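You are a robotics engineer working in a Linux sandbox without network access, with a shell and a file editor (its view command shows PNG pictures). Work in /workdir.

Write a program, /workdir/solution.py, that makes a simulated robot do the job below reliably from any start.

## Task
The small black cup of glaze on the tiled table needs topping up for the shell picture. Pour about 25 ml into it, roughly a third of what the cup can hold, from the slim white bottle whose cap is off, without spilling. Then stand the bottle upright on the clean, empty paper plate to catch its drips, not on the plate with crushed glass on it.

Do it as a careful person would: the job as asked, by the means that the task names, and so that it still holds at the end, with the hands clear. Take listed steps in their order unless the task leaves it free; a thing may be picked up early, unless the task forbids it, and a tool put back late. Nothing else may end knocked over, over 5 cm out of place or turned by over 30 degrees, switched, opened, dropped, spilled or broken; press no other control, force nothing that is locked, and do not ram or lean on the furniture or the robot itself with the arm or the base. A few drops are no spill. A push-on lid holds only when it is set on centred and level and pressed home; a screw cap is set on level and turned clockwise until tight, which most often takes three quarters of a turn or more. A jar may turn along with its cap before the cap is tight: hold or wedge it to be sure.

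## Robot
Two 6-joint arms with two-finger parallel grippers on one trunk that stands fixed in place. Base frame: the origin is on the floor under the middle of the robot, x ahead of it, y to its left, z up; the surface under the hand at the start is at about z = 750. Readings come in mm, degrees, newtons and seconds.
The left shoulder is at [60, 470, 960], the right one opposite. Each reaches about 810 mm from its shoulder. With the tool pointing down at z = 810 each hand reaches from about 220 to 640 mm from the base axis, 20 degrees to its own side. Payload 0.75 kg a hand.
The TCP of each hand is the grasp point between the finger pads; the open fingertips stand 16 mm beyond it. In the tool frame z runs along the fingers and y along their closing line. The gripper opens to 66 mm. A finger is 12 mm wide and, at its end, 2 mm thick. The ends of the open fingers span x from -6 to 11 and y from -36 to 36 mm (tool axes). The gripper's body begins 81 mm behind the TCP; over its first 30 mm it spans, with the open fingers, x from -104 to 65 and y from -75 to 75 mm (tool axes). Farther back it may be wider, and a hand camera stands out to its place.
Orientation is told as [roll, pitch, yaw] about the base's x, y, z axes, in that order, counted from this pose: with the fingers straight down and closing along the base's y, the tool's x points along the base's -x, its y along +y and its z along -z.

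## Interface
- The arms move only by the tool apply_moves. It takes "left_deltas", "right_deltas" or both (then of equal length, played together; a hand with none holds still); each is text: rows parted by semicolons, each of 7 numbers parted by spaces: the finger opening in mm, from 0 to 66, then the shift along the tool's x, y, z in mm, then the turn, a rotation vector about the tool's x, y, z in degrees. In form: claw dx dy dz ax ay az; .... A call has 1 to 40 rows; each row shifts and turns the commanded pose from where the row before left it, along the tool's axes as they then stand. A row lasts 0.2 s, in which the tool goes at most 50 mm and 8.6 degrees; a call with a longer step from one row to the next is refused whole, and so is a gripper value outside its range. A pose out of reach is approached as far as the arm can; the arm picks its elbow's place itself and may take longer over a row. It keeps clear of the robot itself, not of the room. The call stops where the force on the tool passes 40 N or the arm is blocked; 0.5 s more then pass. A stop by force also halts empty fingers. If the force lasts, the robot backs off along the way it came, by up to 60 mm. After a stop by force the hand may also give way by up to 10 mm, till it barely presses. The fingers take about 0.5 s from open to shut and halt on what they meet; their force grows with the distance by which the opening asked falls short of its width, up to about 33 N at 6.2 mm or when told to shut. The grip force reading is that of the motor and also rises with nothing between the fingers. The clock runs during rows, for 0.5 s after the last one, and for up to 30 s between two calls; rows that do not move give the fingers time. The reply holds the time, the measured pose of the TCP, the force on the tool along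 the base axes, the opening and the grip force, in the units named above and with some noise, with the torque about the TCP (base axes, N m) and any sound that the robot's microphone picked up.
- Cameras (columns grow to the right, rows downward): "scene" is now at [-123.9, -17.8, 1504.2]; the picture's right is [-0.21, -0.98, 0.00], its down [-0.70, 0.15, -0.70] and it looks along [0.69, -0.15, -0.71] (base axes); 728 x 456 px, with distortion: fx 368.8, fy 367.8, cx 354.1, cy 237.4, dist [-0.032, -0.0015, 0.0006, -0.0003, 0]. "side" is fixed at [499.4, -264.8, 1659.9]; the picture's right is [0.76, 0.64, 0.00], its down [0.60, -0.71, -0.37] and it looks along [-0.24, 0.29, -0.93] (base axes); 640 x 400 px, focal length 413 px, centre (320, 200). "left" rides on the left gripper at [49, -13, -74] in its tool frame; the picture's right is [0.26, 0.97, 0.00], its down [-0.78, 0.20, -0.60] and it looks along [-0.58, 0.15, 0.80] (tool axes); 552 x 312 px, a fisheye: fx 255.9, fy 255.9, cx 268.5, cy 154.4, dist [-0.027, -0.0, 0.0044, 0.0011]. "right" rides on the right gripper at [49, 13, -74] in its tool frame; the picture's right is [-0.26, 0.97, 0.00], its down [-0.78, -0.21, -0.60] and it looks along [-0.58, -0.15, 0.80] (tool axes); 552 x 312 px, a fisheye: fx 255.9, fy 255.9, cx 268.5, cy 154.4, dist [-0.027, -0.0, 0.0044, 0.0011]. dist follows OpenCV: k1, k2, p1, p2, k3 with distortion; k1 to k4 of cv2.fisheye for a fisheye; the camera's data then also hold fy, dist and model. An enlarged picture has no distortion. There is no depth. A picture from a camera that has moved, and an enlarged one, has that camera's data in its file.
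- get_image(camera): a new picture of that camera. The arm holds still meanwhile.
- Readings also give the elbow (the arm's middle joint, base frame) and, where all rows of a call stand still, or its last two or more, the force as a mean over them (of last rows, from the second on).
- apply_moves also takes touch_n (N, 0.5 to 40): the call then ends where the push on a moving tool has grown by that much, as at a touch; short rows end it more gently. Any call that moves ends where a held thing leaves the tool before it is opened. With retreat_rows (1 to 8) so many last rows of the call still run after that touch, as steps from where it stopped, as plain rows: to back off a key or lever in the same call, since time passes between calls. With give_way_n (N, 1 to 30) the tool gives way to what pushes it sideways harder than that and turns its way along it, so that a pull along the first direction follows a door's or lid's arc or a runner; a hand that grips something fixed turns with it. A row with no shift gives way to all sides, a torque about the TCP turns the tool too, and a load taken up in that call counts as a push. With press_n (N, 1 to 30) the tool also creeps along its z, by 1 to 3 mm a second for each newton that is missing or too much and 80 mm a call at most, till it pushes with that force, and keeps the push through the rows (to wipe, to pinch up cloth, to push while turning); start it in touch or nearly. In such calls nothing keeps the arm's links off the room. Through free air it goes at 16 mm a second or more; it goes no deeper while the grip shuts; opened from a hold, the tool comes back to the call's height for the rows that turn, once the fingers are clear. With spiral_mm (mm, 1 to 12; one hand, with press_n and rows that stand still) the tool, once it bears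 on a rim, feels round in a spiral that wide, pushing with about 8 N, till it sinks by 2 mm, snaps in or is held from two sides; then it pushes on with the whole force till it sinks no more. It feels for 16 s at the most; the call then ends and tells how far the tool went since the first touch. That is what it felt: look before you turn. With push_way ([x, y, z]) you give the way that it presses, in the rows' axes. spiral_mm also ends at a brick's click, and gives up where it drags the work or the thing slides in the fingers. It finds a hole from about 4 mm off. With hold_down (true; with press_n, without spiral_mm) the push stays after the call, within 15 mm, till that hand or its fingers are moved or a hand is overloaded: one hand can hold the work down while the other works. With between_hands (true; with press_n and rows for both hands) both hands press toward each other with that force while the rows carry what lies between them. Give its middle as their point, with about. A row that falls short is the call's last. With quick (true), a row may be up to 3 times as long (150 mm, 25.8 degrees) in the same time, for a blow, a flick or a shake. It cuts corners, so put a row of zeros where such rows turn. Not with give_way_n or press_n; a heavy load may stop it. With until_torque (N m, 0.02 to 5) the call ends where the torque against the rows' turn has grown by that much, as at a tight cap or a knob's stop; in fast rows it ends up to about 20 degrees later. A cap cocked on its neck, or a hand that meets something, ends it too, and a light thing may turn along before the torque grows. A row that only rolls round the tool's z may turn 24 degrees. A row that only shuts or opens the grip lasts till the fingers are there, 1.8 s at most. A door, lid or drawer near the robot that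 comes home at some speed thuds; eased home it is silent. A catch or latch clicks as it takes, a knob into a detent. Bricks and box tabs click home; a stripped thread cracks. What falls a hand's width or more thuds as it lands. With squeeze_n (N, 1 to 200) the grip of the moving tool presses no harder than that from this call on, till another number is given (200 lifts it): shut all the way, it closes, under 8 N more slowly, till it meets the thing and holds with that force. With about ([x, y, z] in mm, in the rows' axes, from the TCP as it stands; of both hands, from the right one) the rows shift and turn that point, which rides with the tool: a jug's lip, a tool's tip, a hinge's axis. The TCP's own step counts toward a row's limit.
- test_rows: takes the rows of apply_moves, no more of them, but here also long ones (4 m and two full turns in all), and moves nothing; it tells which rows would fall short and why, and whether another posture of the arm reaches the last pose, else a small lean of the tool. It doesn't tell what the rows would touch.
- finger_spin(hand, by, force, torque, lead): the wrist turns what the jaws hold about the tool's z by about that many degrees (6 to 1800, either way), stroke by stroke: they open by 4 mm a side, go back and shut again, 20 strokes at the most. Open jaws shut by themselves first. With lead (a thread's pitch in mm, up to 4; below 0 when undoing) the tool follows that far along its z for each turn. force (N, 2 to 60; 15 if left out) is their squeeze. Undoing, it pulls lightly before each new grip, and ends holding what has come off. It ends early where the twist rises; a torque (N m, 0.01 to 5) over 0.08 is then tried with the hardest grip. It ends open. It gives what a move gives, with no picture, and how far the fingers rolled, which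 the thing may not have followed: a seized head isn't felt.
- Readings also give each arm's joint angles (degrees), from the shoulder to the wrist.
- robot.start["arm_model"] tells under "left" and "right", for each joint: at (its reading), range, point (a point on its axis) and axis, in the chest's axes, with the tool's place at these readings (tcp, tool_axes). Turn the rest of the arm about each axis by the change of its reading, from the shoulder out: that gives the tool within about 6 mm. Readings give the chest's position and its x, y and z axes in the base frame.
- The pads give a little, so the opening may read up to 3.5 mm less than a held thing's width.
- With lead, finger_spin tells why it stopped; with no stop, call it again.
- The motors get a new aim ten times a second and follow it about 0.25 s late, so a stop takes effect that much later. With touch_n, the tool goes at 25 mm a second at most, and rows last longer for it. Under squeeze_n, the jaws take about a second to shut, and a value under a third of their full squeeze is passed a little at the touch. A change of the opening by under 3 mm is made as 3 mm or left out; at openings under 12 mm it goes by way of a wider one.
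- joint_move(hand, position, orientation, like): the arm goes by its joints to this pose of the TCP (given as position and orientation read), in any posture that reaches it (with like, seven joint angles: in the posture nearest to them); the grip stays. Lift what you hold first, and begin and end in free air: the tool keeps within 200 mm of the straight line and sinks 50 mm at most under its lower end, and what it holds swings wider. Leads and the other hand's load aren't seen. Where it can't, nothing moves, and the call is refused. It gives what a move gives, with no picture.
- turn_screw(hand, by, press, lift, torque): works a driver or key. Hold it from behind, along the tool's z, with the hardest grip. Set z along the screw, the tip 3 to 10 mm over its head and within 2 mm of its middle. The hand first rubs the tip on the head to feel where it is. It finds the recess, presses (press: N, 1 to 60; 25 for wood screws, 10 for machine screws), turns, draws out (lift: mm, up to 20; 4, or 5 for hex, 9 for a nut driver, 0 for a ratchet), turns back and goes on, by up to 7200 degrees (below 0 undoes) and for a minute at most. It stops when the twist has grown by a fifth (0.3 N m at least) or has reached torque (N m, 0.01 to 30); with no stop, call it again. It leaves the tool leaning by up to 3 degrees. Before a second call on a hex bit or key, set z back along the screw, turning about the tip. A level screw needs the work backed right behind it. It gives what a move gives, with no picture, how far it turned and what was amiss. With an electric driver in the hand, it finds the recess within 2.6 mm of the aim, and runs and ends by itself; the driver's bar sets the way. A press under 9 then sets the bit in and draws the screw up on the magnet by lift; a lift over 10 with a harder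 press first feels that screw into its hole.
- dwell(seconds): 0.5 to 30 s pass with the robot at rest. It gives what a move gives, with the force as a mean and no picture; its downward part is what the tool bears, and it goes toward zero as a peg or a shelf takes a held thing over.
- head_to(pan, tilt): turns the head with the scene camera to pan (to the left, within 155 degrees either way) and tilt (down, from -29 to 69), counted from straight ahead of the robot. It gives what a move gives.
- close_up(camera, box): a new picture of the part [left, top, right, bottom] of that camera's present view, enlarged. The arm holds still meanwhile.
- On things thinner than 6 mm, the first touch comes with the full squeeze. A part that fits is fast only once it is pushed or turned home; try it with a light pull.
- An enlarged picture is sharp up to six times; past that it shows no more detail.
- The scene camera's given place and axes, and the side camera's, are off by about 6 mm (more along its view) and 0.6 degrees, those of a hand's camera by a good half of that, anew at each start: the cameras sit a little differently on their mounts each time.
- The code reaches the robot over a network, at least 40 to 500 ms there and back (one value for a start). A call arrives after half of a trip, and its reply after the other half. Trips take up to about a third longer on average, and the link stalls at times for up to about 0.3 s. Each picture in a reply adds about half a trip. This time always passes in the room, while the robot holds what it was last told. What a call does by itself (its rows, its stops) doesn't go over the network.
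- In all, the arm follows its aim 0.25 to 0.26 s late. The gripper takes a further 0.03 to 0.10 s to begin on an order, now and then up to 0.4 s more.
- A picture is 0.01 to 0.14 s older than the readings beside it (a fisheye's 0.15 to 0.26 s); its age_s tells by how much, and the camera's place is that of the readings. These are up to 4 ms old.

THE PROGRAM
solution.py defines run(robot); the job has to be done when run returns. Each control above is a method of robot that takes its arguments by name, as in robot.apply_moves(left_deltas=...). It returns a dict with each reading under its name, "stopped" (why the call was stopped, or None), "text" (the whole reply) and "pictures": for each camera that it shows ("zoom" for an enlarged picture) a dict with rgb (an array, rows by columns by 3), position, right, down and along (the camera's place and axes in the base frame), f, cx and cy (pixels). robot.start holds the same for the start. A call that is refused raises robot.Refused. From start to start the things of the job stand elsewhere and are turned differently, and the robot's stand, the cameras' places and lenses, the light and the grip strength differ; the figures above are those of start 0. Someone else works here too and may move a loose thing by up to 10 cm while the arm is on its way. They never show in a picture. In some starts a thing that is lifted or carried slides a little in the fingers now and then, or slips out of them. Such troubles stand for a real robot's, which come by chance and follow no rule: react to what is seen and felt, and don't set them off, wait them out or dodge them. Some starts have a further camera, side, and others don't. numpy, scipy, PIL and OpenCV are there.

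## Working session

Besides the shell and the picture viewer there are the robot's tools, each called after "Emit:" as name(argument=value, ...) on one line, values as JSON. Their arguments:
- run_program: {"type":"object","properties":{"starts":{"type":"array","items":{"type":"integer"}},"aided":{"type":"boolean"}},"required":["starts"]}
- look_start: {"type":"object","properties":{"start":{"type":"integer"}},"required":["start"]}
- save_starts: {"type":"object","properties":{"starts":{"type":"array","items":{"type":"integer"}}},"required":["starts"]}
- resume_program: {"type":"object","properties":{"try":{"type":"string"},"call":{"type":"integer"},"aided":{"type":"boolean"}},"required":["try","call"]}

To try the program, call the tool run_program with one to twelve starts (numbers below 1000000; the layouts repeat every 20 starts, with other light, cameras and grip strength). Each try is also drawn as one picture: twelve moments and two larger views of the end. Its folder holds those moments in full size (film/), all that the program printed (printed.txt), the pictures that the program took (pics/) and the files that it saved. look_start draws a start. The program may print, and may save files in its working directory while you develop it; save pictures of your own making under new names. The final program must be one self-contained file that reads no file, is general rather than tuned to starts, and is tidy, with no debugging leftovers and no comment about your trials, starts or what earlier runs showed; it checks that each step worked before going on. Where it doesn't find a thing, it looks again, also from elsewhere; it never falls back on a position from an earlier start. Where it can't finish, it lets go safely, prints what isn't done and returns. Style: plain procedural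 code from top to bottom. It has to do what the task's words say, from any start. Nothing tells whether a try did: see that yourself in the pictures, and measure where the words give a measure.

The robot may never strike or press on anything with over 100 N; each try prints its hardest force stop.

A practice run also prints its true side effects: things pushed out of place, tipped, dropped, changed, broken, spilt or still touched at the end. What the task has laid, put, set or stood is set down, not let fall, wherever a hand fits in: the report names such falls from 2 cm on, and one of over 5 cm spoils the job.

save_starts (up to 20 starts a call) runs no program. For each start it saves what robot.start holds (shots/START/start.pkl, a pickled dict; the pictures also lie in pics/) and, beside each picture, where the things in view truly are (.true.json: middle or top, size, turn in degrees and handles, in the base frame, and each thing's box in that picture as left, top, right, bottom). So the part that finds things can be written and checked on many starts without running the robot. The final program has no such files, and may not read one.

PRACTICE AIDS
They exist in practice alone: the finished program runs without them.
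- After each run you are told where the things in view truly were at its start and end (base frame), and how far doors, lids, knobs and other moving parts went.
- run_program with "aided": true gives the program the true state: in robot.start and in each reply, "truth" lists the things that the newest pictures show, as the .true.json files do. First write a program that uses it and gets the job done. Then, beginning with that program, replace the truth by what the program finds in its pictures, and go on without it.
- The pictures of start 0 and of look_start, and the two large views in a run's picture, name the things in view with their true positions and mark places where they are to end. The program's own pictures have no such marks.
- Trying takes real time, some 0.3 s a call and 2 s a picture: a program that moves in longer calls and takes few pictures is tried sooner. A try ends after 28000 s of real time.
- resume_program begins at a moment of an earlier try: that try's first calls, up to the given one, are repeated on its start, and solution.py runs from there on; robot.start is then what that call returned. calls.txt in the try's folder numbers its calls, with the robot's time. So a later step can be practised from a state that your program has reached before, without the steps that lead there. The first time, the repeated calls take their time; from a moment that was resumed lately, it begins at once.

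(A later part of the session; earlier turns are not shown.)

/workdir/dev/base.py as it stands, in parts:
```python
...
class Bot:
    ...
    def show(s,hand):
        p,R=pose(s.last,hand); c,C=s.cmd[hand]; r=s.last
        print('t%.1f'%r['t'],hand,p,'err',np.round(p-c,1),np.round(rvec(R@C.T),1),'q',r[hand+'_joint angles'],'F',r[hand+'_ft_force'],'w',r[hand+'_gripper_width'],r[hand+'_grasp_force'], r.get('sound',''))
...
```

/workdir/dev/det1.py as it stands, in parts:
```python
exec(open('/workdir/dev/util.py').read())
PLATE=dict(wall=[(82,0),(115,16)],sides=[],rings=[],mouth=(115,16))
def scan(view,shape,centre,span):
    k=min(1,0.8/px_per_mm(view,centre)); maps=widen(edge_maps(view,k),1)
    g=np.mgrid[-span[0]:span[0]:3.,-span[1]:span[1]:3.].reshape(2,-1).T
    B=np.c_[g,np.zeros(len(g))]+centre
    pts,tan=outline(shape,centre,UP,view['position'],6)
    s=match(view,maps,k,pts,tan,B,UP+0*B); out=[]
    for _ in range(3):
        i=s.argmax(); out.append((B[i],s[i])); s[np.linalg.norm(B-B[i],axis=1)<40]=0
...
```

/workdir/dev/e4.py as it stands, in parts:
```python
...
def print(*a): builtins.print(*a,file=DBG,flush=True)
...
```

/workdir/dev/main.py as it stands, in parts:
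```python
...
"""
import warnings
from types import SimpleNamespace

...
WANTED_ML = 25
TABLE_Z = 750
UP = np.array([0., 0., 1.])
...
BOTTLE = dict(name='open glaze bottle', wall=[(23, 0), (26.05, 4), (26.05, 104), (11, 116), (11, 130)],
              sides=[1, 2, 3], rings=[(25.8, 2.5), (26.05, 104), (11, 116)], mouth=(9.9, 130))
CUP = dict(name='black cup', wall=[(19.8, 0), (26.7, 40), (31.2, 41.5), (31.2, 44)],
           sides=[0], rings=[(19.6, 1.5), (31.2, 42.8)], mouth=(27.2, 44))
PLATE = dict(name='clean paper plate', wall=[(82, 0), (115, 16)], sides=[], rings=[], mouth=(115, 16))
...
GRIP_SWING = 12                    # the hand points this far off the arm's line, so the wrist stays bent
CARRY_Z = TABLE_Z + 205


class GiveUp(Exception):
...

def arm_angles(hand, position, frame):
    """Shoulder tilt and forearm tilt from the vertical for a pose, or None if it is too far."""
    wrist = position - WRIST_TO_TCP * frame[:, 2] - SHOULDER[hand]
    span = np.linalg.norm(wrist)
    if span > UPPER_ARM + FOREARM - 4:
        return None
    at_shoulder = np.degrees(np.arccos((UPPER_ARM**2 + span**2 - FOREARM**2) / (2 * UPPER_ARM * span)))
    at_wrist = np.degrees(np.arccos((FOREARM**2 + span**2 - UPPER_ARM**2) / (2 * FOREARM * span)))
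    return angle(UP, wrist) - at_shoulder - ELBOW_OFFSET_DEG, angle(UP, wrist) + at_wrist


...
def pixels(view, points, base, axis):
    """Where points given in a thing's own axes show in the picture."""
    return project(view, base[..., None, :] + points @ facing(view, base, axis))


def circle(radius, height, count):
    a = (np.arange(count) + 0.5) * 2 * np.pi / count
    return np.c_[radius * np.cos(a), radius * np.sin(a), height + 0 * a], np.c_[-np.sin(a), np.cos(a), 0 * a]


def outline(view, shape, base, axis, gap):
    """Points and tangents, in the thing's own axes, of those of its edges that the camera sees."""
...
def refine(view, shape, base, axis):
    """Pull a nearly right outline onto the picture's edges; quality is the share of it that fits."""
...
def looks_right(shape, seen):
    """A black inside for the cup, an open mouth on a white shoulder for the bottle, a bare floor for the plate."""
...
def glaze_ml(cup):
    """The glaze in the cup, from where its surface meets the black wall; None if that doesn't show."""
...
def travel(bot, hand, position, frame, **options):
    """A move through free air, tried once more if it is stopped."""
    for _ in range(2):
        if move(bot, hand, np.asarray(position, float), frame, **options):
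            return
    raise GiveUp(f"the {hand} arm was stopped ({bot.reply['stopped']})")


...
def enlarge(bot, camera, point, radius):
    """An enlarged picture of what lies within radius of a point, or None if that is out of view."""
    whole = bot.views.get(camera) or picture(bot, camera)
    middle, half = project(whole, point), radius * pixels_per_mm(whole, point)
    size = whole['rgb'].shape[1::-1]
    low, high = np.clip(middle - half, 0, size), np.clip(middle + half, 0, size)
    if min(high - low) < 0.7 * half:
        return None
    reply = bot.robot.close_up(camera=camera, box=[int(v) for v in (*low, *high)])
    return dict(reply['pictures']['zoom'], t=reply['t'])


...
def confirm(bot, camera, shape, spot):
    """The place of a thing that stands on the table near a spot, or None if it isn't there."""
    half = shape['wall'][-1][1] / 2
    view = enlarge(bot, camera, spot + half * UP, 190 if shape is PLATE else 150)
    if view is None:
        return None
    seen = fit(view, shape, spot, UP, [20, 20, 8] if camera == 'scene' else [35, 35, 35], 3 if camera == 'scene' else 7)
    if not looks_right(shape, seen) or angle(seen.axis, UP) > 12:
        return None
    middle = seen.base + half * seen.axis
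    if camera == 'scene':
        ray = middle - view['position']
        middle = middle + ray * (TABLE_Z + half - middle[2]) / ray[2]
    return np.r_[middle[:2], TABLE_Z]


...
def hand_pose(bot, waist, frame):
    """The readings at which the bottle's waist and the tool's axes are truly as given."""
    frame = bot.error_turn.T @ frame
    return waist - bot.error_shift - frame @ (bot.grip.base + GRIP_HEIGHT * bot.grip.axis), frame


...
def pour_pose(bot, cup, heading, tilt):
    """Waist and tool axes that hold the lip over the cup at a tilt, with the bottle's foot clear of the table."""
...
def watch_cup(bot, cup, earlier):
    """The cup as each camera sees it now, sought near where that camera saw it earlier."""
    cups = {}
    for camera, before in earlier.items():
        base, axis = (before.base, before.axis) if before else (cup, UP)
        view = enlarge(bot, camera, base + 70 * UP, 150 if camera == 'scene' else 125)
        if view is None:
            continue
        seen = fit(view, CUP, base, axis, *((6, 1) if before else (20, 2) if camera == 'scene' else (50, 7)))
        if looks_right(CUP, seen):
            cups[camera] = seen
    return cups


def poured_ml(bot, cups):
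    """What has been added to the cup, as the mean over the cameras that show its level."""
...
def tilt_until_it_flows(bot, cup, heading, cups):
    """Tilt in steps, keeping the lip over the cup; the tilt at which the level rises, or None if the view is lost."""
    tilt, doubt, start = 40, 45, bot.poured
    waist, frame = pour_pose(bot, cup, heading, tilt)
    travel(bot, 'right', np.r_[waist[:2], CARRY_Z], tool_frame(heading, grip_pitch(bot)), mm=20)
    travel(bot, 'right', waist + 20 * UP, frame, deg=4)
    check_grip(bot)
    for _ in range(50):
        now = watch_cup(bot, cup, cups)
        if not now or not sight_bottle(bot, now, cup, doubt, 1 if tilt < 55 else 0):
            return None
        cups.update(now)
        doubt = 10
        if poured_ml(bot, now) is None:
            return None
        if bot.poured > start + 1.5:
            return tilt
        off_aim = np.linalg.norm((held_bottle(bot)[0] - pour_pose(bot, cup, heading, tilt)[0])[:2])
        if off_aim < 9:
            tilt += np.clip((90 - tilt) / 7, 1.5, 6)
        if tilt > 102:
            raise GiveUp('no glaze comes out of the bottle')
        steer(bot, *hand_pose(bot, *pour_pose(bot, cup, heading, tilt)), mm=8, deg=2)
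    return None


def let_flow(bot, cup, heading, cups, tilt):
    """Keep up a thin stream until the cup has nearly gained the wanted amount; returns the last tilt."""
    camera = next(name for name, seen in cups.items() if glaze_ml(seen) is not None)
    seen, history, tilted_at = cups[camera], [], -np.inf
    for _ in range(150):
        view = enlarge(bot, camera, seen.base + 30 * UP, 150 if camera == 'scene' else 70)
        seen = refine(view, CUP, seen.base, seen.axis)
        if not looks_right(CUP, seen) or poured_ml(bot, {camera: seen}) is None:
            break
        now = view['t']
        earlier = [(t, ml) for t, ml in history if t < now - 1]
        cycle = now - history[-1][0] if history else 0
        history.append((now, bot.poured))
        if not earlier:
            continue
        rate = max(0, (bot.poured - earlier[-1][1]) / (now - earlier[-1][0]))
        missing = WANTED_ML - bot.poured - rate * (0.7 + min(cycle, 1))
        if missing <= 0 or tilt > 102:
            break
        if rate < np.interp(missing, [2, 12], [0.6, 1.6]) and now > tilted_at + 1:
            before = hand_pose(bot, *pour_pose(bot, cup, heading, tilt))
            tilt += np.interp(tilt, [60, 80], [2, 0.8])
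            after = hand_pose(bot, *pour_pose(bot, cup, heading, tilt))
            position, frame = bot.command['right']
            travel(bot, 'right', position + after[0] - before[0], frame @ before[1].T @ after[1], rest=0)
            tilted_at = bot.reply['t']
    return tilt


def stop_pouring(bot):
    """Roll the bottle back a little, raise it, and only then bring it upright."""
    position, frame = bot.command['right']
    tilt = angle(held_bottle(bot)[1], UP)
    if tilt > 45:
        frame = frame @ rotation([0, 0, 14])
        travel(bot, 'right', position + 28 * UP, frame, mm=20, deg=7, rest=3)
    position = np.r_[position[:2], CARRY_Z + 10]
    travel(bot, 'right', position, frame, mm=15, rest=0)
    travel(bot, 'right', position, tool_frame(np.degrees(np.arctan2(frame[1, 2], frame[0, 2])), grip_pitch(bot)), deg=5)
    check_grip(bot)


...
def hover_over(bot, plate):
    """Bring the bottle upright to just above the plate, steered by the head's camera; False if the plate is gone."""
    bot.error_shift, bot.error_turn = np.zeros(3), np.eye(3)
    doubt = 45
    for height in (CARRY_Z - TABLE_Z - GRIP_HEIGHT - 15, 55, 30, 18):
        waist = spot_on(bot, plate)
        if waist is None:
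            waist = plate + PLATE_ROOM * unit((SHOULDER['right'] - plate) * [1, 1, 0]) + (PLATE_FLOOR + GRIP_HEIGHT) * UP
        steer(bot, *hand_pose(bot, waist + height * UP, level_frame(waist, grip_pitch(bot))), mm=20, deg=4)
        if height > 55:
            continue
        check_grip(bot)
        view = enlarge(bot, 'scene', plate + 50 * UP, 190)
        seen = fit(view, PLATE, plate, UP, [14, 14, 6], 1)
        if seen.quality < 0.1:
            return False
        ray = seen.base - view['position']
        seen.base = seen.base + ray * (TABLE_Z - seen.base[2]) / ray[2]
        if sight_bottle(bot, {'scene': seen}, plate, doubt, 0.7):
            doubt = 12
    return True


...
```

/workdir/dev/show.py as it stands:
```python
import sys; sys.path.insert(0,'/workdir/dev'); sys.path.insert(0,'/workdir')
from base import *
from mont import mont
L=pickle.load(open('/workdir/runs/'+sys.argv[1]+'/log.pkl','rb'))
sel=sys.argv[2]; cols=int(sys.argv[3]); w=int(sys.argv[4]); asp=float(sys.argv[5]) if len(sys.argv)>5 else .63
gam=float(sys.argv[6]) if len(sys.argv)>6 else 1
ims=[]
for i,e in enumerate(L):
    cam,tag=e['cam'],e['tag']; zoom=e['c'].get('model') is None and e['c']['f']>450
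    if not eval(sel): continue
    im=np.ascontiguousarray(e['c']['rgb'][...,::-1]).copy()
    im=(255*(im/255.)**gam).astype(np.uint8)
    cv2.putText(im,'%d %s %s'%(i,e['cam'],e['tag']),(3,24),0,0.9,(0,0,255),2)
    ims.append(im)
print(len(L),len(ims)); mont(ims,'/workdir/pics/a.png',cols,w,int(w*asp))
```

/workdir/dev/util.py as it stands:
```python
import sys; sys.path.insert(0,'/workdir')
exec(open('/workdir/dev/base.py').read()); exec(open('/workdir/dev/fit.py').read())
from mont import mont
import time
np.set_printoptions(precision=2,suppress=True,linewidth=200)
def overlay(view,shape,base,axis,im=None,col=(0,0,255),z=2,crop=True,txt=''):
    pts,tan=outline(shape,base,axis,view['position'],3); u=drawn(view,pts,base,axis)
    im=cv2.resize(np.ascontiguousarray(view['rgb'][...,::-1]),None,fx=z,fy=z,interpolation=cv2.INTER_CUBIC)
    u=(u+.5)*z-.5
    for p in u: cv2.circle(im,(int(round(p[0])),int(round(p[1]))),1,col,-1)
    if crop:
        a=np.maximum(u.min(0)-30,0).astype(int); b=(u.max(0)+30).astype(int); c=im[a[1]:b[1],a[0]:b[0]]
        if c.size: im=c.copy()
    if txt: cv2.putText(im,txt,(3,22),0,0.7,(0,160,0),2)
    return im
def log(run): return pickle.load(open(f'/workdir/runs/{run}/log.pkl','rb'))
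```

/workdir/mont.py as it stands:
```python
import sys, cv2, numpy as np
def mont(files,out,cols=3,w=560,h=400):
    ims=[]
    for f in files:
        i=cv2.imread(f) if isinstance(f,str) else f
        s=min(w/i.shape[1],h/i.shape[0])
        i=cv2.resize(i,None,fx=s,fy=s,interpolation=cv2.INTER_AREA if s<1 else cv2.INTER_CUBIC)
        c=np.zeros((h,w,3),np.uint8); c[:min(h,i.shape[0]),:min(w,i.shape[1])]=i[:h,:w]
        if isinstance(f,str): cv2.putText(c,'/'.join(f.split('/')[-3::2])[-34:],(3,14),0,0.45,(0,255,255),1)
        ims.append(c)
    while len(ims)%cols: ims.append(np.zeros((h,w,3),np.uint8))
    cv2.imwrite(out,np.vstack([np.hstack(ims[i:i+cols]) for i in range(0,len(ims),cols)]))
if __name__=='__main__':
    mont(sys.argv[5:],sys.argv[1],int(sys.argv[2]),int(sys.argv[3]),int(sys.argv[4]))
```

Emit:
run_program(starts=[0], aided=true)

```text
start 0: the program crashed; ended at 14 s after 6 calls; force stops 0; side effects: none; picture: runs/007_start0/film.png
truly, at the start (base frame, mm): glaze bottle middle [452.0, -227.0, 815.0], turned -124.0 degrees; black cup middle [492.0, -83.0, 772.0], turned -71.0 degrees; clean paper plate middle [393.0, 147.0, 758.0], turned -93.0 degrees; glaze bottle cap middle [480.0, -400.0, 757.0], turned -90.0 degrees
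truly, at the end (base frame, mm): glaze bottle middle [452.0, -227.0, 815.0], turned -124.0 degrees; black cup middle [492.0, -83.0, 772.0], turned -71.0 degrees; clean paper plate middle [393.0, 147.0, 758.0], turned -93.0 degrees; glaze bottle cap middle [480.0, -400.0, 757.0], turned -90.0 degrees; water bowl middle [410.0, 495.0, 776.0], turned -90.0 degrees; whelk shell middle [599.0, -402.0, 762.0], turned -115.0 degrees; dried starfish middle [606.0, -543.0, 755.0], turned -80.0 degrees; brown cockle shell middle [595.0, -310.0, 757.0], turned -40.0 degrees; sand dollar middle [650.0, -465.0, 754.0], turned -90.0 degrees; red brush middle [515.0, 515.0, 755.0], turned -78.0 degrees; auger shell middle [666.0, -348.0, 757.0], turned -70.0 degrees; green sea glass middle [656.0, -613.0, 753.0], turned -90.0 degrees; blue sea glass middle [625.0, -660.0, 753.0], turned -43.0 degrees; white scallop shell middle [640.0, -245.0, 756.0], turned -120.0 degrees; rinse glass middle [620.0, 515.0, 796.0], turned -90.0 degrees; sponge middle [622.0, 385.0, 766.0]
Traceback (most recent call last):
  File "solution.py", line 903, in run
    try: _run(Spy(robot))
         ~~~~^^^^^^^^^^^^
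  File "solution.py", line 832, in run
    do_job(bot)
    ~~~~~~^^^^^
  File "solution.py", line 812, in do_job
    pick_up(bot)
    ~~~~~~~^^^^^
  File "solution.py", line 876, in g
    dbg('>>', name, *[x['name'] if isinstance(x, dict) and 'name' in x else '' for x in a[1:]]); return f(*a, **k)
                                                                                                        ~^^^^^^^^^
  File "solution.py", line 586, in pick_up
    in_fingers = reach_for(bot, find(bot, BOTTLE))
                                ~~~~^^^^^^^^^^^^^
  File "solution.py", line 876, in g
    dbg('>>', name, *[x['name'] if isinstance(x, dict) and 'name' in x else '' for x in a[1:]]); return f(*a, **k)
                                                                                                        ~^^^^^^^^^
  File "solution.py", line 485, in find
    place = scan(bot, 'scene', shape)
  File "solution.py", line 466, in scan
    view = enlarge(bot, camera, middle + 30 * UP, 360)
  File "solution.py", line 437, in enlarge
    return dict(reply['pictures']['zoom'], t=reply['t'])
                                             ~~~~~^^^^^
KeyError: 't'
```

```bash
cd /workdir && cat runs/007_start0/pics/*zoom.json | head -40; cat > solution.py <<'E'
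import time
def run(robot):
    for f,k in ((robot.get_image,dict(camera='scene')),(robot.close_up,dict(camera='scene',box=[300,150,420,270])),(robot.close_up,dict(camera='left',box=[200,50,400,190])),(robot.dwell,dict(seconds=0.5))):
        t0=time.time(); r=f(**k)
        print([x for x in r if 'left' not in x and 'right' not in x], r['text'][:330].replace('\n',' | '), {n:{a:(b.shape if a=='rgb' else b) for a,b in p.items() if a not in('position','right','down','along')} for n,p in r.get('pictures',{}).items()}, '%.2f'%(time.time()-t0))
E
```

```text
{"position": [-128.3, 0.1, 1495.0], "right": [0.0009, -1.0, 0.0], "down": [-0.7875, -0.0007, -0.6163], "along": [0.6163, 0.0006, -0.7875], "f": 606.2, "cx": 207.5, "cy": 263.2, "age_s": 0.024}
```

Emit:
run_program(starts=[0], aided=true)

```text
start 0: the program ran to its end; ended at 2 s after 4 calls; force stops 0; side effects: none; picture: runs/008_start0/film.png
truly, at the start (base frame, mm): glaze bottle middle [452.0, -227.0, 815.0], turned -124.0 degrees; black cup middle [492.0, -83.0, 772.0], turned -71.0 degrees; clean paper plate middle [393.0, 147.0, 758.0], turned -93.0 degrees; glaze bottle cap middle [480.0, -400.0, 757.0], turned -90.0 degrees
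truly, at the end (base frame, mm): glaze bottle middle [452.0, -227.0, 815.0], turned -124.0 degrees; black cup middle [492.0, -83.0, 772.0], turned -71.0 degrees; clean paper plate middle [393.0, 147.0, 758.0], turned -93.0 degrees; glaze bottle cap middle [480.0, -400.0, 757.0], turned -90.0 degrees
['stopped', 'text', 'taken', 'truth', 'pictures'] taken {'scene': {'f': 368.8, 'cx': 354.1, 'cy': 237.4, 'fy': 367.8, 'dist': array([-0.032 , -0.0015,  0.0006, -0.0003,  0.    ]), 'model': 'radial', 'age_s': 0.02, 'rgb': (456, 728, 3)}} 1.26
['stopped', 'text', '3.76 times; it has an f, cx and cy of its own', 'truth', 'pictures'] 3.76 times; it has an f, cx and cy of its own {'zoom': {'f': 1385.7, 'cx': 341.6, 'cy': 330.3, 'age_s': 0.029, 'rgb': (453, 728, 3)}} 1.14
['stopped', 'text', '2.38 times; it has an f, cx and cy of its own', 'truth', 'pictures'] 2.38 times; it has an f, cx and cy of its own {'zoom': {'f': 609.1, 'cx': 178.6, 'cy': 376.5, 'age_s': 0.167, 'rgb': (552, 552, 3)}} 0.95
['stopped', 'text', 't', 'chest position', 'chest axes', 'head pan, tilt', 'truth', 'pictures'] t: 1.8 | left_position: [279.2, 79.7, 1055.7] | left_orientation: [0.4, 0.3, 0.0] | left_ft_force: [0.8, -0.8, 1.8] | left_mean force: [1.0, -1.33, 1.5] | left_ft_torque: [0.25, 0.21, 0.02] | left_gripper_width: 65.9 | left_grasp_force: 0.1 | left_joint angles: [60.6, 18.3, 0.0, 66.0, 0.1, 96.2, 60.6] | left_elbow: [133.8, 337.9, 1226.1] | right_po {} 0.69
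```

```bash
cd /workdir && python - <<'E'
s=open('dev/main.py').read()
s=s.replace("""    reply = bot.robot.close_up(camera=camera, box=[int(v) for v in (*low, *high)])
    return dict(reply['pictures']['zoom'], t=reply['t'])
""","""    return bot.robot.close_up(camera=camera, box=[int(v) for v in (*low, *high)])['pictures']['zoom']
""")
a=s.index("def let_flow"); b=s.index("def stop_pouring")
s=s[:a]+'''def let_flow(bot, cup, heading, cups, tilt):
    """Keep up a thin stream until the cup, with what will still run out, has gained the wanted amount."""
    camera = next(name for name, seen in cups.items() if glaze_ml(seen) is not None)
    seen, history, tilted_at = cups[camera], [], bot.reply['t']
    while tilt < MOST_TILT and len(history) < 200:
        view = enlarge(bot, camera, seen.base + 30 * UP, 90 if camera == 'scene' else 70)
        seen = refine(view, CUP, seen.base, seen.axis)
        if not looks_right(CUP, seen) or poured_ml(bot, {camera: seen}) is None:
            return
        now = bot.reply['t']
        history.append((now, bot.poured))
        then, poured_then = ([entry for entry in history if entry[0] < now - 1.2] or [(now - 1, bot.poured)])[-1]
        rate = max(1e-3, (bot.poured - poured_then) / (now - then))
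        cycle = now - history[-2][0] if len(history) > 1 else 1
        missing = WANTED_ML - bot.poured - rate * (0.2 + 0.6 * cycle)
        if missing < rate * cycle:
            time.sleep(max(0, missing / rate))
            return
        if len(history) > 1 and rate < np.interp(missing, [2, 12], [0.6, 1.6]) and now > tilted_at + 1.2:
            before = hand_pose(bot, *pour_pose(bot, cup, heading, tilt))
            tilt += np.interp(tilt, [60, 80], [2, 0.8])
            after = hand_pose(bot, *pour_pose(bot, cup, heading, tilt))
            position, frame = bot.command['right']
            travel(bot, 'right', position + after[0] - before[0], frame @ before[1].T @ after[1], rest=0)
            tilted_at = bot.reply['t']
        else:
            bot.reply = bot.robot.dwell(seconds=0.5)


'''+s[b:]
s=s.replace("if tilt > 102:","if tilt > MOST_TILT:").replace("import warnings\n","import time\nimport warnings\n")
s=s.replace("CARRY_Z = TABLE_Z + 205\n","CARRY_Z = TABLE_Z + 205\nMOST_TILT = 102\n")
s=s.replace("view = enlarge(bot, camera, base + 70 * UP, 150 if camera == 'scene' else 125)","view = enlarge(bot, camera, base + 80 * UP, 125)")
s=s.replace("190 if shape is PLATE else 150)","140 if shape is PLATE else 110)").replace("view = enlarge(bot, 'scene', plate + 50 * UP, 190)","view = enlarge(bot, 'scene', plate + 50 * UP, 150)")
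s=s.replace("view = enlarge(bot, camera, middle + 30 * UP, 360)","view = enlarge(bot, camera, middle + 40 * UP, 280)")
open('dev/main.py','w').write(s)
s=open('dev/util.py').read()
open('dev/util.py','w').write('''import sys; sys.path.insert(0,'/workdir')
exec(open('/workdir/dev/main.py').read())
from mont import mont
import time, pickle, glob
np.set_printoptions(precision=2,suppress=True,linewidth=200)
SHAPES={s['name']:s for s in (BOTTLE,CUP,PLATE)}
def overlay(view,fits,z=2,gam=1,crop=False,txt=''):
    im=np.ascontiguousarray(view['rgb'][...,::-1]); im=(255*(im/255.)**gam).astype(np.uint8)
    im=cv2.resize(im,None,fx=z,fy=z,interpolation=cv2.INTER_CUBIC); U=[]
    for name,base,axis,*q in fits:
        pts,tan=outline(view,SHAPES[name],base,axis,3); u=(pixels(view,pts,base,axis)+.5)*z-.5; U.append(u)
        for p in u: cv2.circle(im,(int(round(p[0])),int(round(p[1]))),max(1,z//2+1),(0,0,255),-1)
    if crop and U:
        u=np.vstack(U); a=np.maximum(u.min(0)-30,0).astype(int); b=(u.max(0)+30).astype(int); c=im[a[1]:b[1],a[0]:b[0]]
        if c.size: im=c.copy()
    if txt: cv2.putText(im,txt,(3,int(im.shape[1]/22)+4),0,im.shape[1]/650,(0,170,0),max(1,im.shape[1]//330))
    return im
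def log(run):
    L=pickle.load(open(f'/workdir/runs/{run}/log.pkl','rb'))
    for e in L:
        if 'jpg' in e['c']: e['c']['rgb']=cv2.imdecode(e['c'].pop('jpg'),1)
    return L
''')
open('dev/show.py','w').write('''exec(open('/workdir/dev/util.py').read())
L=log(sys.argv[1]); sel=sys.argv[2]; cols=int(sys.argv[3]); w=int(sys.argv[4]); asp=float(sys.argv[5]) if len(sys.argv)>5 else .63
gam=float(sys.argv[6]) if len(sys.argv)>6 else 1
ims=[]
for i,e in enumerate(L):
    cam,t,where=e['cam'],e['t'],e['where']; zoom=e['c'].get('model') is None
    if eval(sel): ims.append(overlay(e['c'],e['fits'] if len(sys.argv)<8 else [],gam=gam,txt='#%d %s t%.0f %s'%(i,cam,t,' '.join('%.2f'%f[3] for f in e['fits']))))
print(len(L),len(ims)); mont(ims,'/workdir/pics/a.png',cols,w,int(w*asp))
''')
E
cat dev/main.py dev/wrap.py > solution.py
```

```text
(no output)
```

Emit:
run_program(starts=[0], aided=true)

```text
start 0: the program ran to its end; ended at 186 s after 139 calls; force stops 0; side effects: none; picture: runs/009_start0/film.png
truly, at the start (base frame, mm): glaze bottle middle [452.0, -227.0, 815.0], turned -124.0 degrees; black cup middle [492.0, -83.0, 772.0], turned -71.0 degrees; clean paper plate middle [393.0, 147.0, 758.0], turned -93.0 degrees; glaze bottle cap middle [480.0, -400.0, 757.0], turned -90.0 degrees
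truly, at the end (base frame, mm): glaze bottle middle [387.0, 144.0, 816.0], turned -95.0 degrees; black cup middle [492.0, -83.0, 772.0], turned -71.0 degrees; clean paper plate middle [393.0, 147.0, 758.0], turned -93.0 degrees; glaze bottle cap middle [480.0, -400.0, 757.0], turned -90.0 degrees; whelk shell middle [599.0, -402.0, 762.0], turned -115.0 degrees; brown cockle shell middle [595.0, -310.0, 757.0], turned -40.0 degrees; dried starfish middle [606.0, -543.0, 755.0], turned -80.0 degrees; sand dollar middle [650.0, -465.0, 754.0], turned -90.0 degrees; water bowl middle [410.0, 495.0, 776.0], turned -90.0 degrees; auger shell middle [666.0, -348.0, 757.0], turned -70.0 degrees; white sea glass middle [586.0, -621.0, 753.0], turned 4.0 degrees; white scallop shell middle [640.0, -245.0, 756.0], turned -120.0 degrees; green sea glass middle [656.0, -613.0, 753.0], turned -90.0 degrees; red brush middle [515.0, 515.0, 755.0], turned -78.0 degrees; blue sea glass middle [625.0, -660.0, 753.0], turned -43.0 degrees; pink scallop shell middle [625.0, -170.0, 756.0], turned -75.0 degrees
Poured about 24 ml into the cup; the bottle stands on the clean plate.
```

```bash
cd /workdir && cut -c1-210 runs/009_start0/dbg.txt | awk 'NR<=60 || NR>150'; du -sh runs/009_start0
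```

```text
   6.7   move left [ 332.3  450.7 1055.1] lag [-2.3 -0.7  4.9] [ 1.  -0.7 -0. ] q [  3.4 -15.8   0.  107.8   1.   88.7 -16.7] F [12.5 -2.5  3.2] w 65.9 0.0
   9.9   move right [ 330.7 -398.9 1057.2] lag [-0.7 -1.1  2.8] [-0.2 -1.   0.1] q [ 14.4 -14.4   0.  106.    0.4  89.3  14.5] F [12.1  3.6  5.9] w 65.9 0.1
  13.3 >> pick_up
  13.3 >> find open glaze bottle
  13.3   fit #3 scene bottle q 0.46 [ 449.3 -230.2  816. ] tilt 1.8 err [-2.7 -3.2  1. ] true tilt 0
  13.3 >> reach_for 
  20.3   move right [ 384.  -289.4  961.9] lag [4.8 0.6 3.1] [ 0.2 -0.6  0.2] q [ 15.4  -9.9   0.  151.  -46.2 -37.6  29.1] F [-10.6  -3.9   1.1] w 65.9 0.0
  22.4   move right [ 389.1 -289.2  891.4] lag [-0.3  0.4  0.4] [ 0.1 -0.3 -0.1] q [ 14.9   9.5   0.  152.6 -33.7 -54.3  10.6] F [3.6 2.4 7.6] w 65.9 0.1
  22.4   fit #4 right bottle q 0.44 [ 465.2 -246.9  819.8] tilt 1.9 err [ 13.2 -19.9   4.8] true tilt 0
  26.4   move right [ 419.5 -286.   856.5] lag [ 4.9 -0.6  4.3] [ 0.5 -0.8 -0. ] q [ 13.4  21.7   0.  145.9 -33.8 -59.7   9.1] F [-6.9  0.   8.9] w 65.9 0.1
  26.4   fit #5 right bottle q 0.51 [ 465.7 -246.8  819.1] tilt 1.4 err [ 13.7 -19.8   4.1] true tilt 0
  28.6   move right [ 436.9 -278.1  856.6] lag [3.2 0.7 2.5] [ 0.1 -0.8 -0. ] q [ 14.1  23.3   0.  142.2 -33.6 -58.6   9.9] F [-7.8 -3.8  6.4] w 65.9 0.0
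  28.6   fit #6 right bottle q 0.37 [ 468.4 -243.7  819.8] tilt 1.6 err [ 16.4 -16.7   4.8] true tilt 0
  30.9   move right [ 448.2 -265.   849.2] lag [3.2 1.7 4. ] [-0.1 -0.9 -0. ] q [ 16.3  25.8   0.  139.  -31.4 -57.5   9.9] F [-8.4 -4.3  7.6] w 65.9 0.0
  30.9   fit #7 right bottle q 0.43 [ 464.1 -244.8  819. ] tilt 1.7 err [ 12.1 -17.8   4. ] true tilt 0
  33.2   move right [ 466.7 -243.3  839.5] lag [3.4 2.3 3.3] [-0.  -0.7  0.1] q [ 19.5  29.4   0.  133.5 -28.4 -55.4   9.9] F [-8.5 -5.8  6.8] w 65.9 0.1
  33.2   fit #8 right bottle q 0.45 [ 463.  -242.7  818.4] tilt 1.8 err [ 11.  -15.7   3.4] true tilt 0
  35.4   move right [ 467.2 -242.4  839.1] lag [2.9 1.4 3.7] [ 0.3 -0.7  0. ] q [ 19.6  29.5   0.  133.3 -28.3 -55.1   9.7] F [-8.  -5.   3.9] w 48.3 33.0
  35.4   fit #9 right bottle q 0.45 [ 463.8 -243.2  818.3] tilt 1.9 err [ 10.8 -16.2   2.3] true tilt 0
  35.4   GRIP [ 0.9  0.  -3.1] pitch 20.0
  39.0   move right [ 466.2 -243.1  931.8] lag [ 3.9  2.1 23.2] [ 1.2 -2.7 -0.1] q [ 19.5   9.9   0.  133.4 -40.3 -37.   26.5] F [  0.   -0.9 -13.5] w 48.3 32.7
  39.0   fit #10 right bottle q 0.46 [ 462.1 -244.   911.4] tilt 2.5 err [  9.1 -13.    4.4] true tilt 2
  39.0   GRIP [ 0.8  0.  -3.4] pitch 21.0
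  39.0 >> pour
  39.0 >> find black cup
  39.0   fit #13 scene cup q 0.60 [489.7 -87.2 771.1] tilt 1.7 err [-2.3 -4.2 -0.9] true tilt 0
  46.6   move left [ 436.2   32.6 1037.7] lag [ 1.5 -3.1 -3.9] [ 0.1  0.  -0.1] q [ 47.6  31.    0.   52.2   4.9  75.3 -13. ] F [-16.   18.2  -8.8] w 65.9 0.1
  48.1   move left [ 436.6   31.  1021.2] lag [ 1.1 -1.5 -2.4] [ 0.  -0.1 -0.3] q [ 47.7  31.1   0.   55.1   4.9  72.4 -13. ] F [ 5.4 -5.9  6.2] w 65.9 0.1
  48.1   fit #15 left cup q 0.63 [500.9 -99.2 776.6] tilt 2.3 err [  8.9 -16.2   4.6] true tilt 0
  48.1   fit #16 scene cup q 0.63 [489.2 -87.1 771.8] tilt 1.3 err [-2.8 -4.1 -0.2] true tilt 0
  48.1   ml 19.25 cpu 0.12
  48.1   ml 18.42 cpu 0.12
  48.1 >> tilt_until_it_flows   
  54.2   move right [525.4 -95.5 944.4] lag [ 2.2  3.9 10.6] [ 0.9 -0.7  0.2] q [ 23.9  34.1   0.   87.1 -93.9 -50.5  67.5] F [-16.1  -7.8   0.7] w 48.3 32.6
  57.2   move right [525.3 -93.2 920.4] lag [2.3 1.6 7.2] [ 0.4 -1.2  0. ] q [ 24.6  36.2   0.   86.1 -97.4 -48.8  26.2] F [-8.5 -3.8  2.7] w 48.3 33.0
  57.2   fit #17 right bottle q 0.46 [537.8 -98.7 903.8] tilt 38.3 err [ 9.8 -9.7  8.8] true tilt 41
  57.2   GRIP [ 1.4  0.  -3.3] pitch 20.8
  57.2   fit #18 left cup q 0.59 [501.5 -99.2 776.2] tilt 2.6 err [  9.5 -16.2   4.2] true tilt 0
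  57.2   fit #19 scene cup q 0.64 [489.3 -87.1 771.7] tilt 1.5 err [-2.7 -4.1 -0.3] true tilt 0
  57.2   fit #18 left bottle q 0.53 [533.5 -99.5 901.9] tilt 41.9 err [  5.5 -10.5   6.9] true tilt 41
  57.2   fit #19 scene bottle q 0.66 [533.1 -91.6 892.2] tilt 46.3 err [ 5.1 -2.6 -2.8] true tilt 41
  57.2   SIGHT True shift [-14.6   7.2  -8. ] turn [ 0.9 -4.3  1.2] rel [ 36.   -3.6 147.9] tilt 43.1 lip [ -7.9   0.1 195. ] relerr [0.  2.4 2.9] true tilt 41 foot 822.0 cpu 2.7
  57.2   ml 19.29 cpu 0.12
  57.2   ml 18.36 cpu 0.12
  63.4   move right [540.6 -95.3 910.7] lag [ 3.6  1.5 11.6] [ 0.9 -1.  -0.2] q [  23.7   39.4    0.    81.2 -101.1  -49.8   32.6] F [-17.2  -6.3   1.6] w 48.3 32.9
  63.4   fit #20 left cup q 0.59 [501.4 -99.2 776.2] tilt 2.6 err [  9.4 -16.2   4.2] true tilt 0
  63.4   fit #21 scene cup q 0.65 [489.3 -87.1 771.6] tilt 1.4 err [-2.7 -4.1 -0.4] true tilt 0
  63.4   fit #20 left bottle q 0.51 [ 548.8 -101.6  892.3] tilt 39.1 err [ 5.8 -9.6  7.3] true tilt 38
  63.4   fit #21 scene bottle q 0.55 [554.9 -93.6 879.7] tilt 46.5 err [11.9 -1.6 -5.3] true tilt 38
  63.4   SIGHT True shift [-13.2   7.9  -7.5] turn [ 1.3 -6.   1.7] rel [ 52.3  -5.3 138.5] tilt 41.8 lip [  9.5  -0.8 186.6] relerr [1.3 3.7 3.5] true tilt 38 foot 811.0 cpu 0.8
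  63.4   ml 19.23 cpu 0.13
  63.4   ml 18.4 cpu 0.14
  67.2   move right [542.7 -95.2 887. ] lag [ 4.1  1.9 10.3] [ 1.1 -1.3 -0.4] q [  23.6   42.3    0.    80.4 -100.2  -49.7   25.7] F [-13.7  -6.3   2.5] w 48.3 32.8
  67.2   fit #22 left cup q 0.56 [501.4 -99.2 776.2] tilt 2.6 err [  9.4 -16.2   4.2] true tilt 0
  67.2   fit #23 scene cup q 0.63 [489.6 -87.2 771.3] tilt 1.4 err [-2.4 -4.2 -0.7] true tilt 0
  67.2   fit #22 left bottle q 0.53 [ 552.3 -101.5  870.1] tilt 42.9 err [ 6.3 -9.5  7.1] true tilt 41
  67.2   fit #23 scene bottle q 0.69 [551.8 -94.9 861.3] tilt 49.1 err [ 5.8 -2.9 -1.7] true tilt 41
  67.2   SIGHT True shift [-13.6   7.   -7.5] turn [ 0.5 -5.2  0.9] rel [ 55.   -6.2 115.6] tilt 45.0 lip [  9.6  -1.2 161.2] relerr [1.  2.8 2.6] true tilt 41 foot 790.0 cpu 0.6
  67.2   ml 19.37 cpu 0.08
  67.2   ml 18.38 cpu 0.08
 108.0   fit #47 scene cup q 0.56 [490.1 -87.3 770.7] tilt 0.9 err [-1.9 -4.3 -1.3] true tilt 0
 108.0   fit #46 left bottle q 0.32 [567.8 -84.2 840.9] tilt 84.3 err [  7.8 -13.2   3.9] true tilt 84
 108.0   fit #47 scene bottle q 0.58 [556.8 -74.  836.3] tilt 83.7 err [-3.2 -3.  -0.7] true tilt 84
 108.0   SIGHT True shift [-16.3   6.7 -10.3] turn [ 0.1 -1.   0.1] rel [67.7 11.7 86.5] tilt 84.2 lip [ 4.6  0.3 93. ] relerr [-0.3 -0.3 -0.5] true tilt 84 foot 793.0 cpu 0.7
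 108.0   ml 20.58 cpu 0.12
 108.0   ml 21.16 cpu 0.12
 108.0 >> let_flow    
 108.0   ml 20.58 cpu 0.12
 108.0   fit #48 left cup q 0.53 [500.7 -97.8 778.3] tilt 2.2 err [  8.7 -14.8   6.3] true tilt 0
 108.0   ml 23.55 cpu 0.10
 111.6   fit #49 left cup q 0.54 [500.7 -97.9 778.1] tilt 2.3 err [  8.7 -14.9   6.1] true tilt 0
 111.6   ml 23.6 cpu 0.14
 112.9   move right [552.  -82.1 847.2] lag [ 3.2  2.7 14.3] [ 0.9 -1.3  0.1] q [ 24.4  49.3   0.   77.6 -92.2 -48.7 -31.3] F [7.3 2.7 0.7] w 48.3 32.9
 112.9   fit #50 left cup q 0.52 [500.7 -98.  778.1] tilt 2.3 err [  8.7 -15.    6.1] true tilt 0
 112.9   ml 23.57 cpu 0.09
 114.4   fit #51 left cup q 0.52 [500.7 -97.9 778.1] tilt 2.2 err [  8.7 -14.9   6.1] true tilt 0
 114.4   ml 23.55 cpu 0.14
 115.6   move right [551.2 -82.3 845.6] lag [ 3.9  3.1 15.9] [ 1.2 -1.8  0.1] q [ 24.4  49.3   0.   77.7 -92.6 -48.6 -31.6] F [-7.4 -3.9  0.9] w 48.3 32.9
 115.6   fit #52 left cup q 0.53 [500.6 -97.9 778.1] tilt 2.2 err [  8.6 -14.9   6.1] true tilt 0
 115.6   ml 23.62 cpu 0.15
 117.2   fit #53 left cup q 0.55 [500.6 -97.9 778.2] tilt 2.2 err [  8.6 -14.9   6.2] true tilt 0
 117.2   ml 23.69 cpu 0.14
 118.6   move right [551.5 -82.  846.3] lag [ 3.4  3.1 15.2] [ 1.  -1.2 -0. ] q [ 24.4  49.3   0.   77.6 -92.3 -48.6 -33.3] F [ 0.9 -0.6  0.9] w 48.3 33.0
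 118.6   fit #54 left cup q 0.53 [500.7 -97.9 778.1] tilt 2.2 err [  8.7 -14.9   6.1] true tilt 0
 118.6   ml 23.73 cpu 0.09
 120.1   fit #55 left cup q 0.52 [500.8 -97.9 777.8] tilt 2.3 err [  8.8 -14.9   5.8] true tilt 0
 120.1   ml 29.74 cpu 0.08
 121.5   fit #56 left cup q 0.51 [500.9 -98.  777.8] tilt 2.3 err [  8.9 -15.    5.8] true tilt 0
 121.5   ml 33.97 cpu 0.12
 123.1   fit #57 left cup q 0.53 [500.8 -98.  777.8] tilt 2.2 err [  8.8 -15.    5.8] true tilt 0
 123.1   ml 34.42 cpu 0.15
 124.3   move right [551.4 -81.7 846. ] lag [ 3.4  3.1 15.4] [ 0.8 -1.6  0.1] q [ 24.5  49.3   0.   77.7 -92.1 -48.7 -34.1] F [-6.2 -2.4  0.9] w 48.3 32.4
 124.3   fit #58 left cup q 0.51 [500.8 -98.  777.8] tilt 2.2 err [  8.8 -15.    5.8] true tilt 0
 124.3   ml 34.36 cpu 0.08
 125.8   fit #59 left cup q 0.53 [500.8 -98.  777.7] tilt 2.2 err [  8.8 -15.    5.7] true tilt 0
 125.8   ml 34.41 cpu 0.11
 127.2   move right [550.3 -82.1 844.7] lag [ 4.3  3.8 16.7] [ 1.1 -2.1  0. ] q [ 24.5  49.4   0.   77.6 -92.6 -48.7 -34.3] F [-6.7 -5.2  0.6] w 48.3 32.7
 127.2   fit #60 left cup q 0.52 [500.8 -98.  777.7] tilt 2.2 err [  8.8 -15.    5.7] true tilt 0
 127.2   ml 34.43 cpu 0.14
 128.8   fit #61 left cup q 0.51 [500.8 -98.  777.7] tilt 2.2 err [  8.8 -15.    5.7] true tilt 0
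 128.8   ml 38.51 cpu 0.13
 128.8 >> stop_pouring
 131.7   move right [548.8 -82.5 852.3] lag [ 5.8  4.2 37.1] [ 1.9 -3.5 -0. ] q [ 24.5  48.2   0.   77.5 -95.4 -48.8 -16.3] F [ 4.3  2.3 -9.5] w 48.3 33.3
 133.6   move right [551.3 -82.2 926.4] lag [ 3.3  3.9 38.6] [ 2.  -3.6  0.2] q [  24.5   40.6    0.    75.9 -103.2  -50.1   -4.2] F [ 1.7  1.  -9.9] w 48.3 32.5
 137.8   move right [552.9 -78.8 939.3] lag [ 1.7  0.5 25.7] [ 1.6 -1.9 -0.7] q [ 24.3  40.5   0.   75.7 -99.2 -51.3  75.6] F [ 5.1  3.3 -2.9] w 48.3 33.1
 137.8   fit #62 right bottle q 0.47 [550.4 -82.6 919. ] tilt 2.9 err [ 8.4 -8.6 11. ] true tilt 5
 137.8   GRIP [ 0.7  0.  -3.4] pitch 20.9
 137.8   fit #63 left cup q 0.59 [501.4 -99.  776.2] tilt 2.6 err [  9.4 -16.    4.2] true tilt 0
 137.8   fit #64 scene cup q 0.59 [489.6 -87.2 771.3] tilt 1.5 err [-2.4 -4.2 -0.7] true tilt 0
 137.8   ml 43.05 cpu 0.14
 137.8   ml 42.27 cpu 0.13
 143.1   move left [ 333.8  449.  1053. ] lag [-3.8  1.   7. ] [ 0.9 -0.7  0.2] q [  3.7 -15.5   0.  107.9   0.9  88.3 -16.6] F [11.5 -2.5  2.3] w 65.9 0.1
 143.1 >> stand_on_plate
 143.1 >> find clean paper plate
 143.1   fit #67 scene plate q 0.39 [386.9 141.4 760.4] tilt 0.9 err [-6.1 -5.6  2.4] true tilt 0
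 143.1 >> hover_over 
 151.9   move right [390.2 140.8 943.2] lag [ 0.5  5.1 14.3] [ 1.3 -1.1 -0.2] q [ 57.4  41.5   0.   74.8 -71.8 -15.6  64.4] F [ -6.9 -13.9   5.3] w 48.3 32.2
 153.3   move right [389.1 144.3 894.4] lag [ 0.9  6.  14.1] [ 1.7 -0.7 -0.1] q [ 57.7  46.7   0.   74.5 -58.2 -17.3  50.6] F [ -7.4 -14.5   6.1] w 48.3 32.8
 153.3   fit #68 right bottle q 0.30 [389.2 143.7 876.5] tilt 9.2 err [14.2 -5.3  9.5] true tilt 4
 153.3   GRIP [-3.8  0.   1.2] pitch 12.9
 153.3   fit #69 scene plate q 0.49 [388.  141.2 757.5] tilt 0.5 err [-5.  -5.8 -0.5] true tilt 0
 153.3   fit #69 scene bottle q 0.59 [372.8 144.8 863.2] tilt 4.1 err [-2.2 -4.2 -3.8] true tilt 4
 153.3   SIGHT True shift [-17.1   0.1 -13.3] turn [ 3.6 -3.4  0.4] rel [-15.3   3.2 113.7] tilt 4.7 lip [-17.1   8.2 178. ] relerr [ 2.7  1.2 -3.3] true tilt 4 foot 799.0 cpu 1.0
 156.8   move right [402.3 141.4 879.9] lag [ 3.5  4.3 14.2] [ 1.7 -0.8 -0.3] q [ 55.8  50.1   0.   73.8 -49.9 -23.3  44.1] F [ -9.2 -14.1   6.4] w 48.3 32.2
 156.8   fit #70 right bottle q 0.47 [400.  139.8 859.2] tilt 4.5 err [14.  -8.2  7.2] true tilt 2
 156.8   GRIP [ 0.8  0.  -3.4] pitch 20.9
 156.8   fit #71 scene plate q 0.51 [387.9 141.2 757.6] tilt 0.6 err [-5.1 -5.8 -0.4] true tilt 0
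 156.8   fit #71 scene bottle q 0.47 [387.8 145.  847.2] tilt 4.6 err [ 0.8 -3.  -4.8] true tilt 2
 156.8   SIGHT True shift [-14.6   6.7 -11.4] turn [-0.1 -4.6  0.2] rel [-0.7  4.2 98.3] tilt 5.2 lip [ -4.5  -0.2 162.5] relerr [ 5.3  3.2 -3.7] true tilt 2 foot 785.0 cpu 0.4
 159.6   move right [404.  139.2 869.3] lag [ 3.7  3.7 13.6] [ 1.1 -0.9 -0.4] q [ 55.3  50.6   0.   71.9 -63.6 -21.   59.3] F [-10.1 -16.    6.1] w 48.3 32.0
 159.6   fit #72 right bottle q 0.47 [400.2 136.8 849.2] tilt 5.3 err [12.2 -7.2  8.2] true tilt 3
 159.6   GRIP [ 0.5  0.  -3.2] pitch 20.9
 159.6   fit #73 scene plate q 0.51 [387.9 141.2 757.6] tilt 0.6 err [-5.1 -5.8 -0.4] true tilt 0
 159.6   fit #73 scene bottle q 0.62 [386.1 139.8 837. ] tilt 3.3 err [-1.9 -4.2 -4. ] true tilt 3
 159.6   SIGHT True shift [-15.2   5.4 -12.1] turn [-2.1 -3.   0.3] rel [-1.2 -0.9 87.4] tilt 2.2 lip [  0.7   0.7 151.9] relerr [ 3.8  2.1 -3.6] true tilt 3 foot 774.0 cpu 0.4
 159.6 >> lower_until_it_stands
 162.8   move right [405.5 139.3 866.3] lag [ 2.2  3.6 10.6] [ 1.  -0.7 -0.2] q [ 55.3  51.    0.   71.8 -62.  -21.   57.7] F [-3.  -5.7  5.8] w 48.3 32.7
 164.4   move right [405.8 138.7 860.1] lag [ 1.9  4.2 10.8] [ 1.1 -0.7  0. ] q [ 55.3  51.7   0.   71.8 -60.6 -21.2  56.1] F [-4.2 -6.1  4.2] w 48.3 32.6
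 166.0   move right [406.  138.4 853.9] lag [ 1.7  4.5 11. ] [ 1.2 -0.7  0.1] q [ 55.3  52.4   0.   71.8 -59.1 -21.3  54.6] F [-4.2 -5.7  5.3] w 48.3 32.5
 167.7   move right [405.4 138.3 847.5] lag [ 2.3  4.6 11.4] [ 1.2 -0.7  0.1] q [ 55.3  53.1   0.   71.8 -57.5 -21.7  52.9] F [-3.4 -5.7  5.3] w 48.3 32.1
 169.3   move right [405.3 138.6 845.3] lag [2.4 4.3 7.6] [ 0.9 -0.5  0. ] q [ 55.3  53.5   0.   71.7 -56.2 -22.2  51.4] F [ -7.  -12.2   9.1] w 48.3 32.6
 170.9   move right [405.8 140.2 845. ] lag [1.9 2.7 1.9] [ 0.3 -0.2 -0.1] q [ 55.3  53.9   0.   71.2 -55.2 -22.5  50.4] F [ -7.4 -14.3  11.3] w 48.3 32.2
 170.9   DOWN True (array([389., 145., 817.]), 2, [751.0, 884.0]) (array([393., 147., 758.]), 0, [750.0, 767.0])
 170.9 >> back_off
 172.8   move right [405.5 139.4 838.5] lag [2.2 3.5 8.4] [ 0.7 -0.7  0.1] q [ 55.3  54.5   0.   71.2 -55.  -22.6  50.4] F [-3.6 -6.1  6.3] w 65.9 0.1
 175.6   move right [385.2  76.7 862.7] lag [ 5.4  2.8 33.4] [ 2.4 -1.9  0. ] q [ 52.9  41.4   0.   91.6 -50.4 -27.3  43.5] F [10.2 14.8 -9.4] w 65.9 0.1
 175.6 >> withdraw_right
 177.3   move right [387.8  76.7 934.2] lag [ 2.8  2.8 35.8] [ 2.9 -2.   0. ] q [ 54.2  32.5   0.   91.5 -59.4 -18.3  52.1] F [ 0.8  0.3 -8.8] w 65.9 0.1
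 183.1   move right [ 451.6 -440.   959.7] lag [-1.6  0.  10.3] [ 0.2 -1.8 -0.3] q [ -6.3  -6.7   0.  147.  -41.1 -33.7  27.3] F [12.7 -1.6 -7.2] w 65.9 0.0
 183.1 >> find open glaze bottle
 183.1   fit #77 scene bottle q 0.58 [384.9 139.6 812.7] tilt 0.7 err [-2.1 -4.4 -3.3] true tilt 0
68M	runs/009_start0
```

View /workdir/runs/009_start0/film.png

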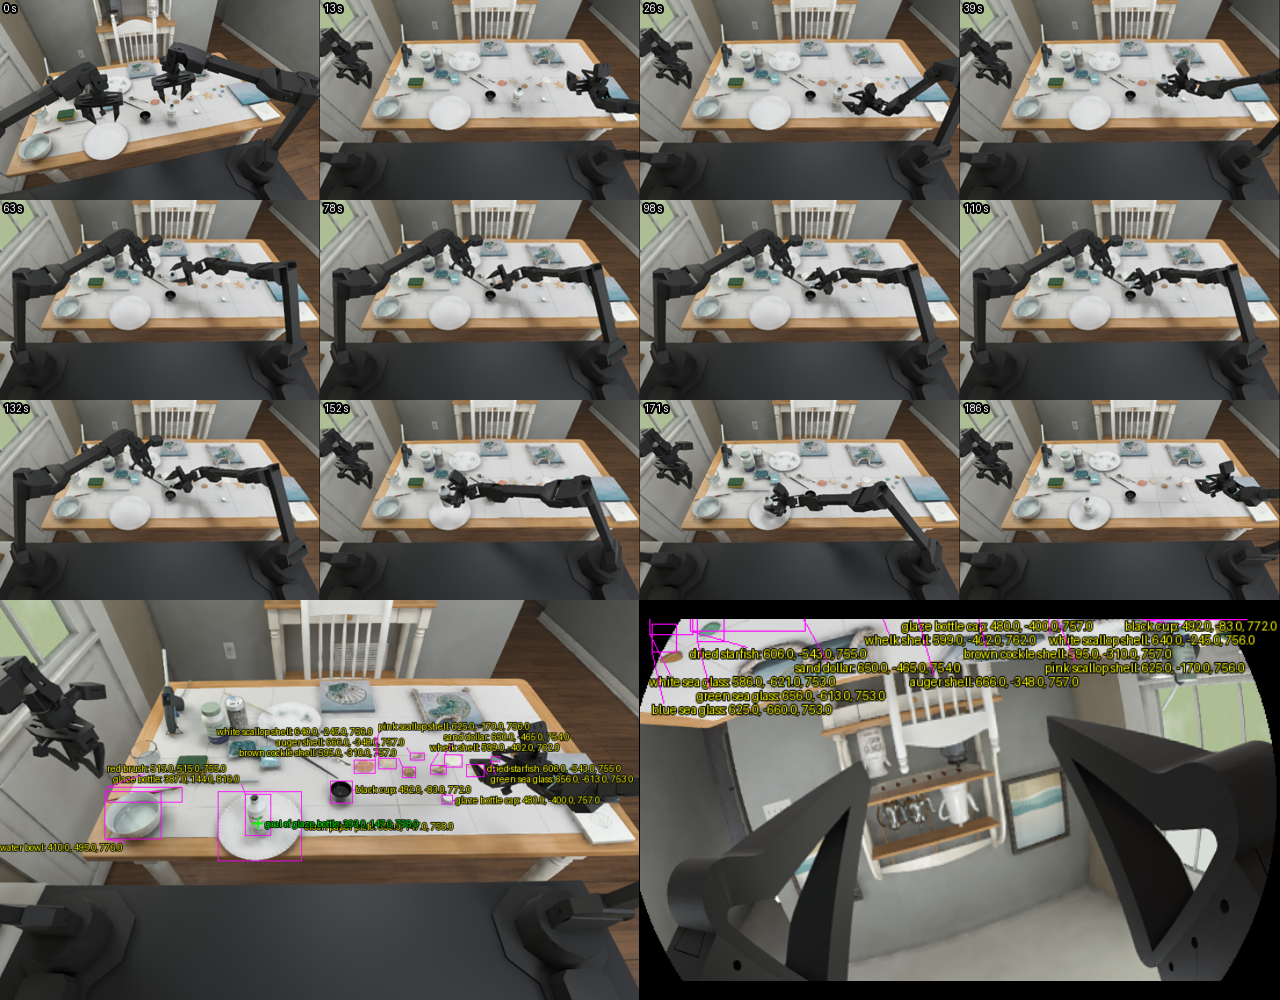

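```bash
cd /workdir && python dev/show.py 009_start0 "i in (4,8,18,19,21,46,47,68,69,71,73,77)" 4 470 0.7
```

```text
78 12
```

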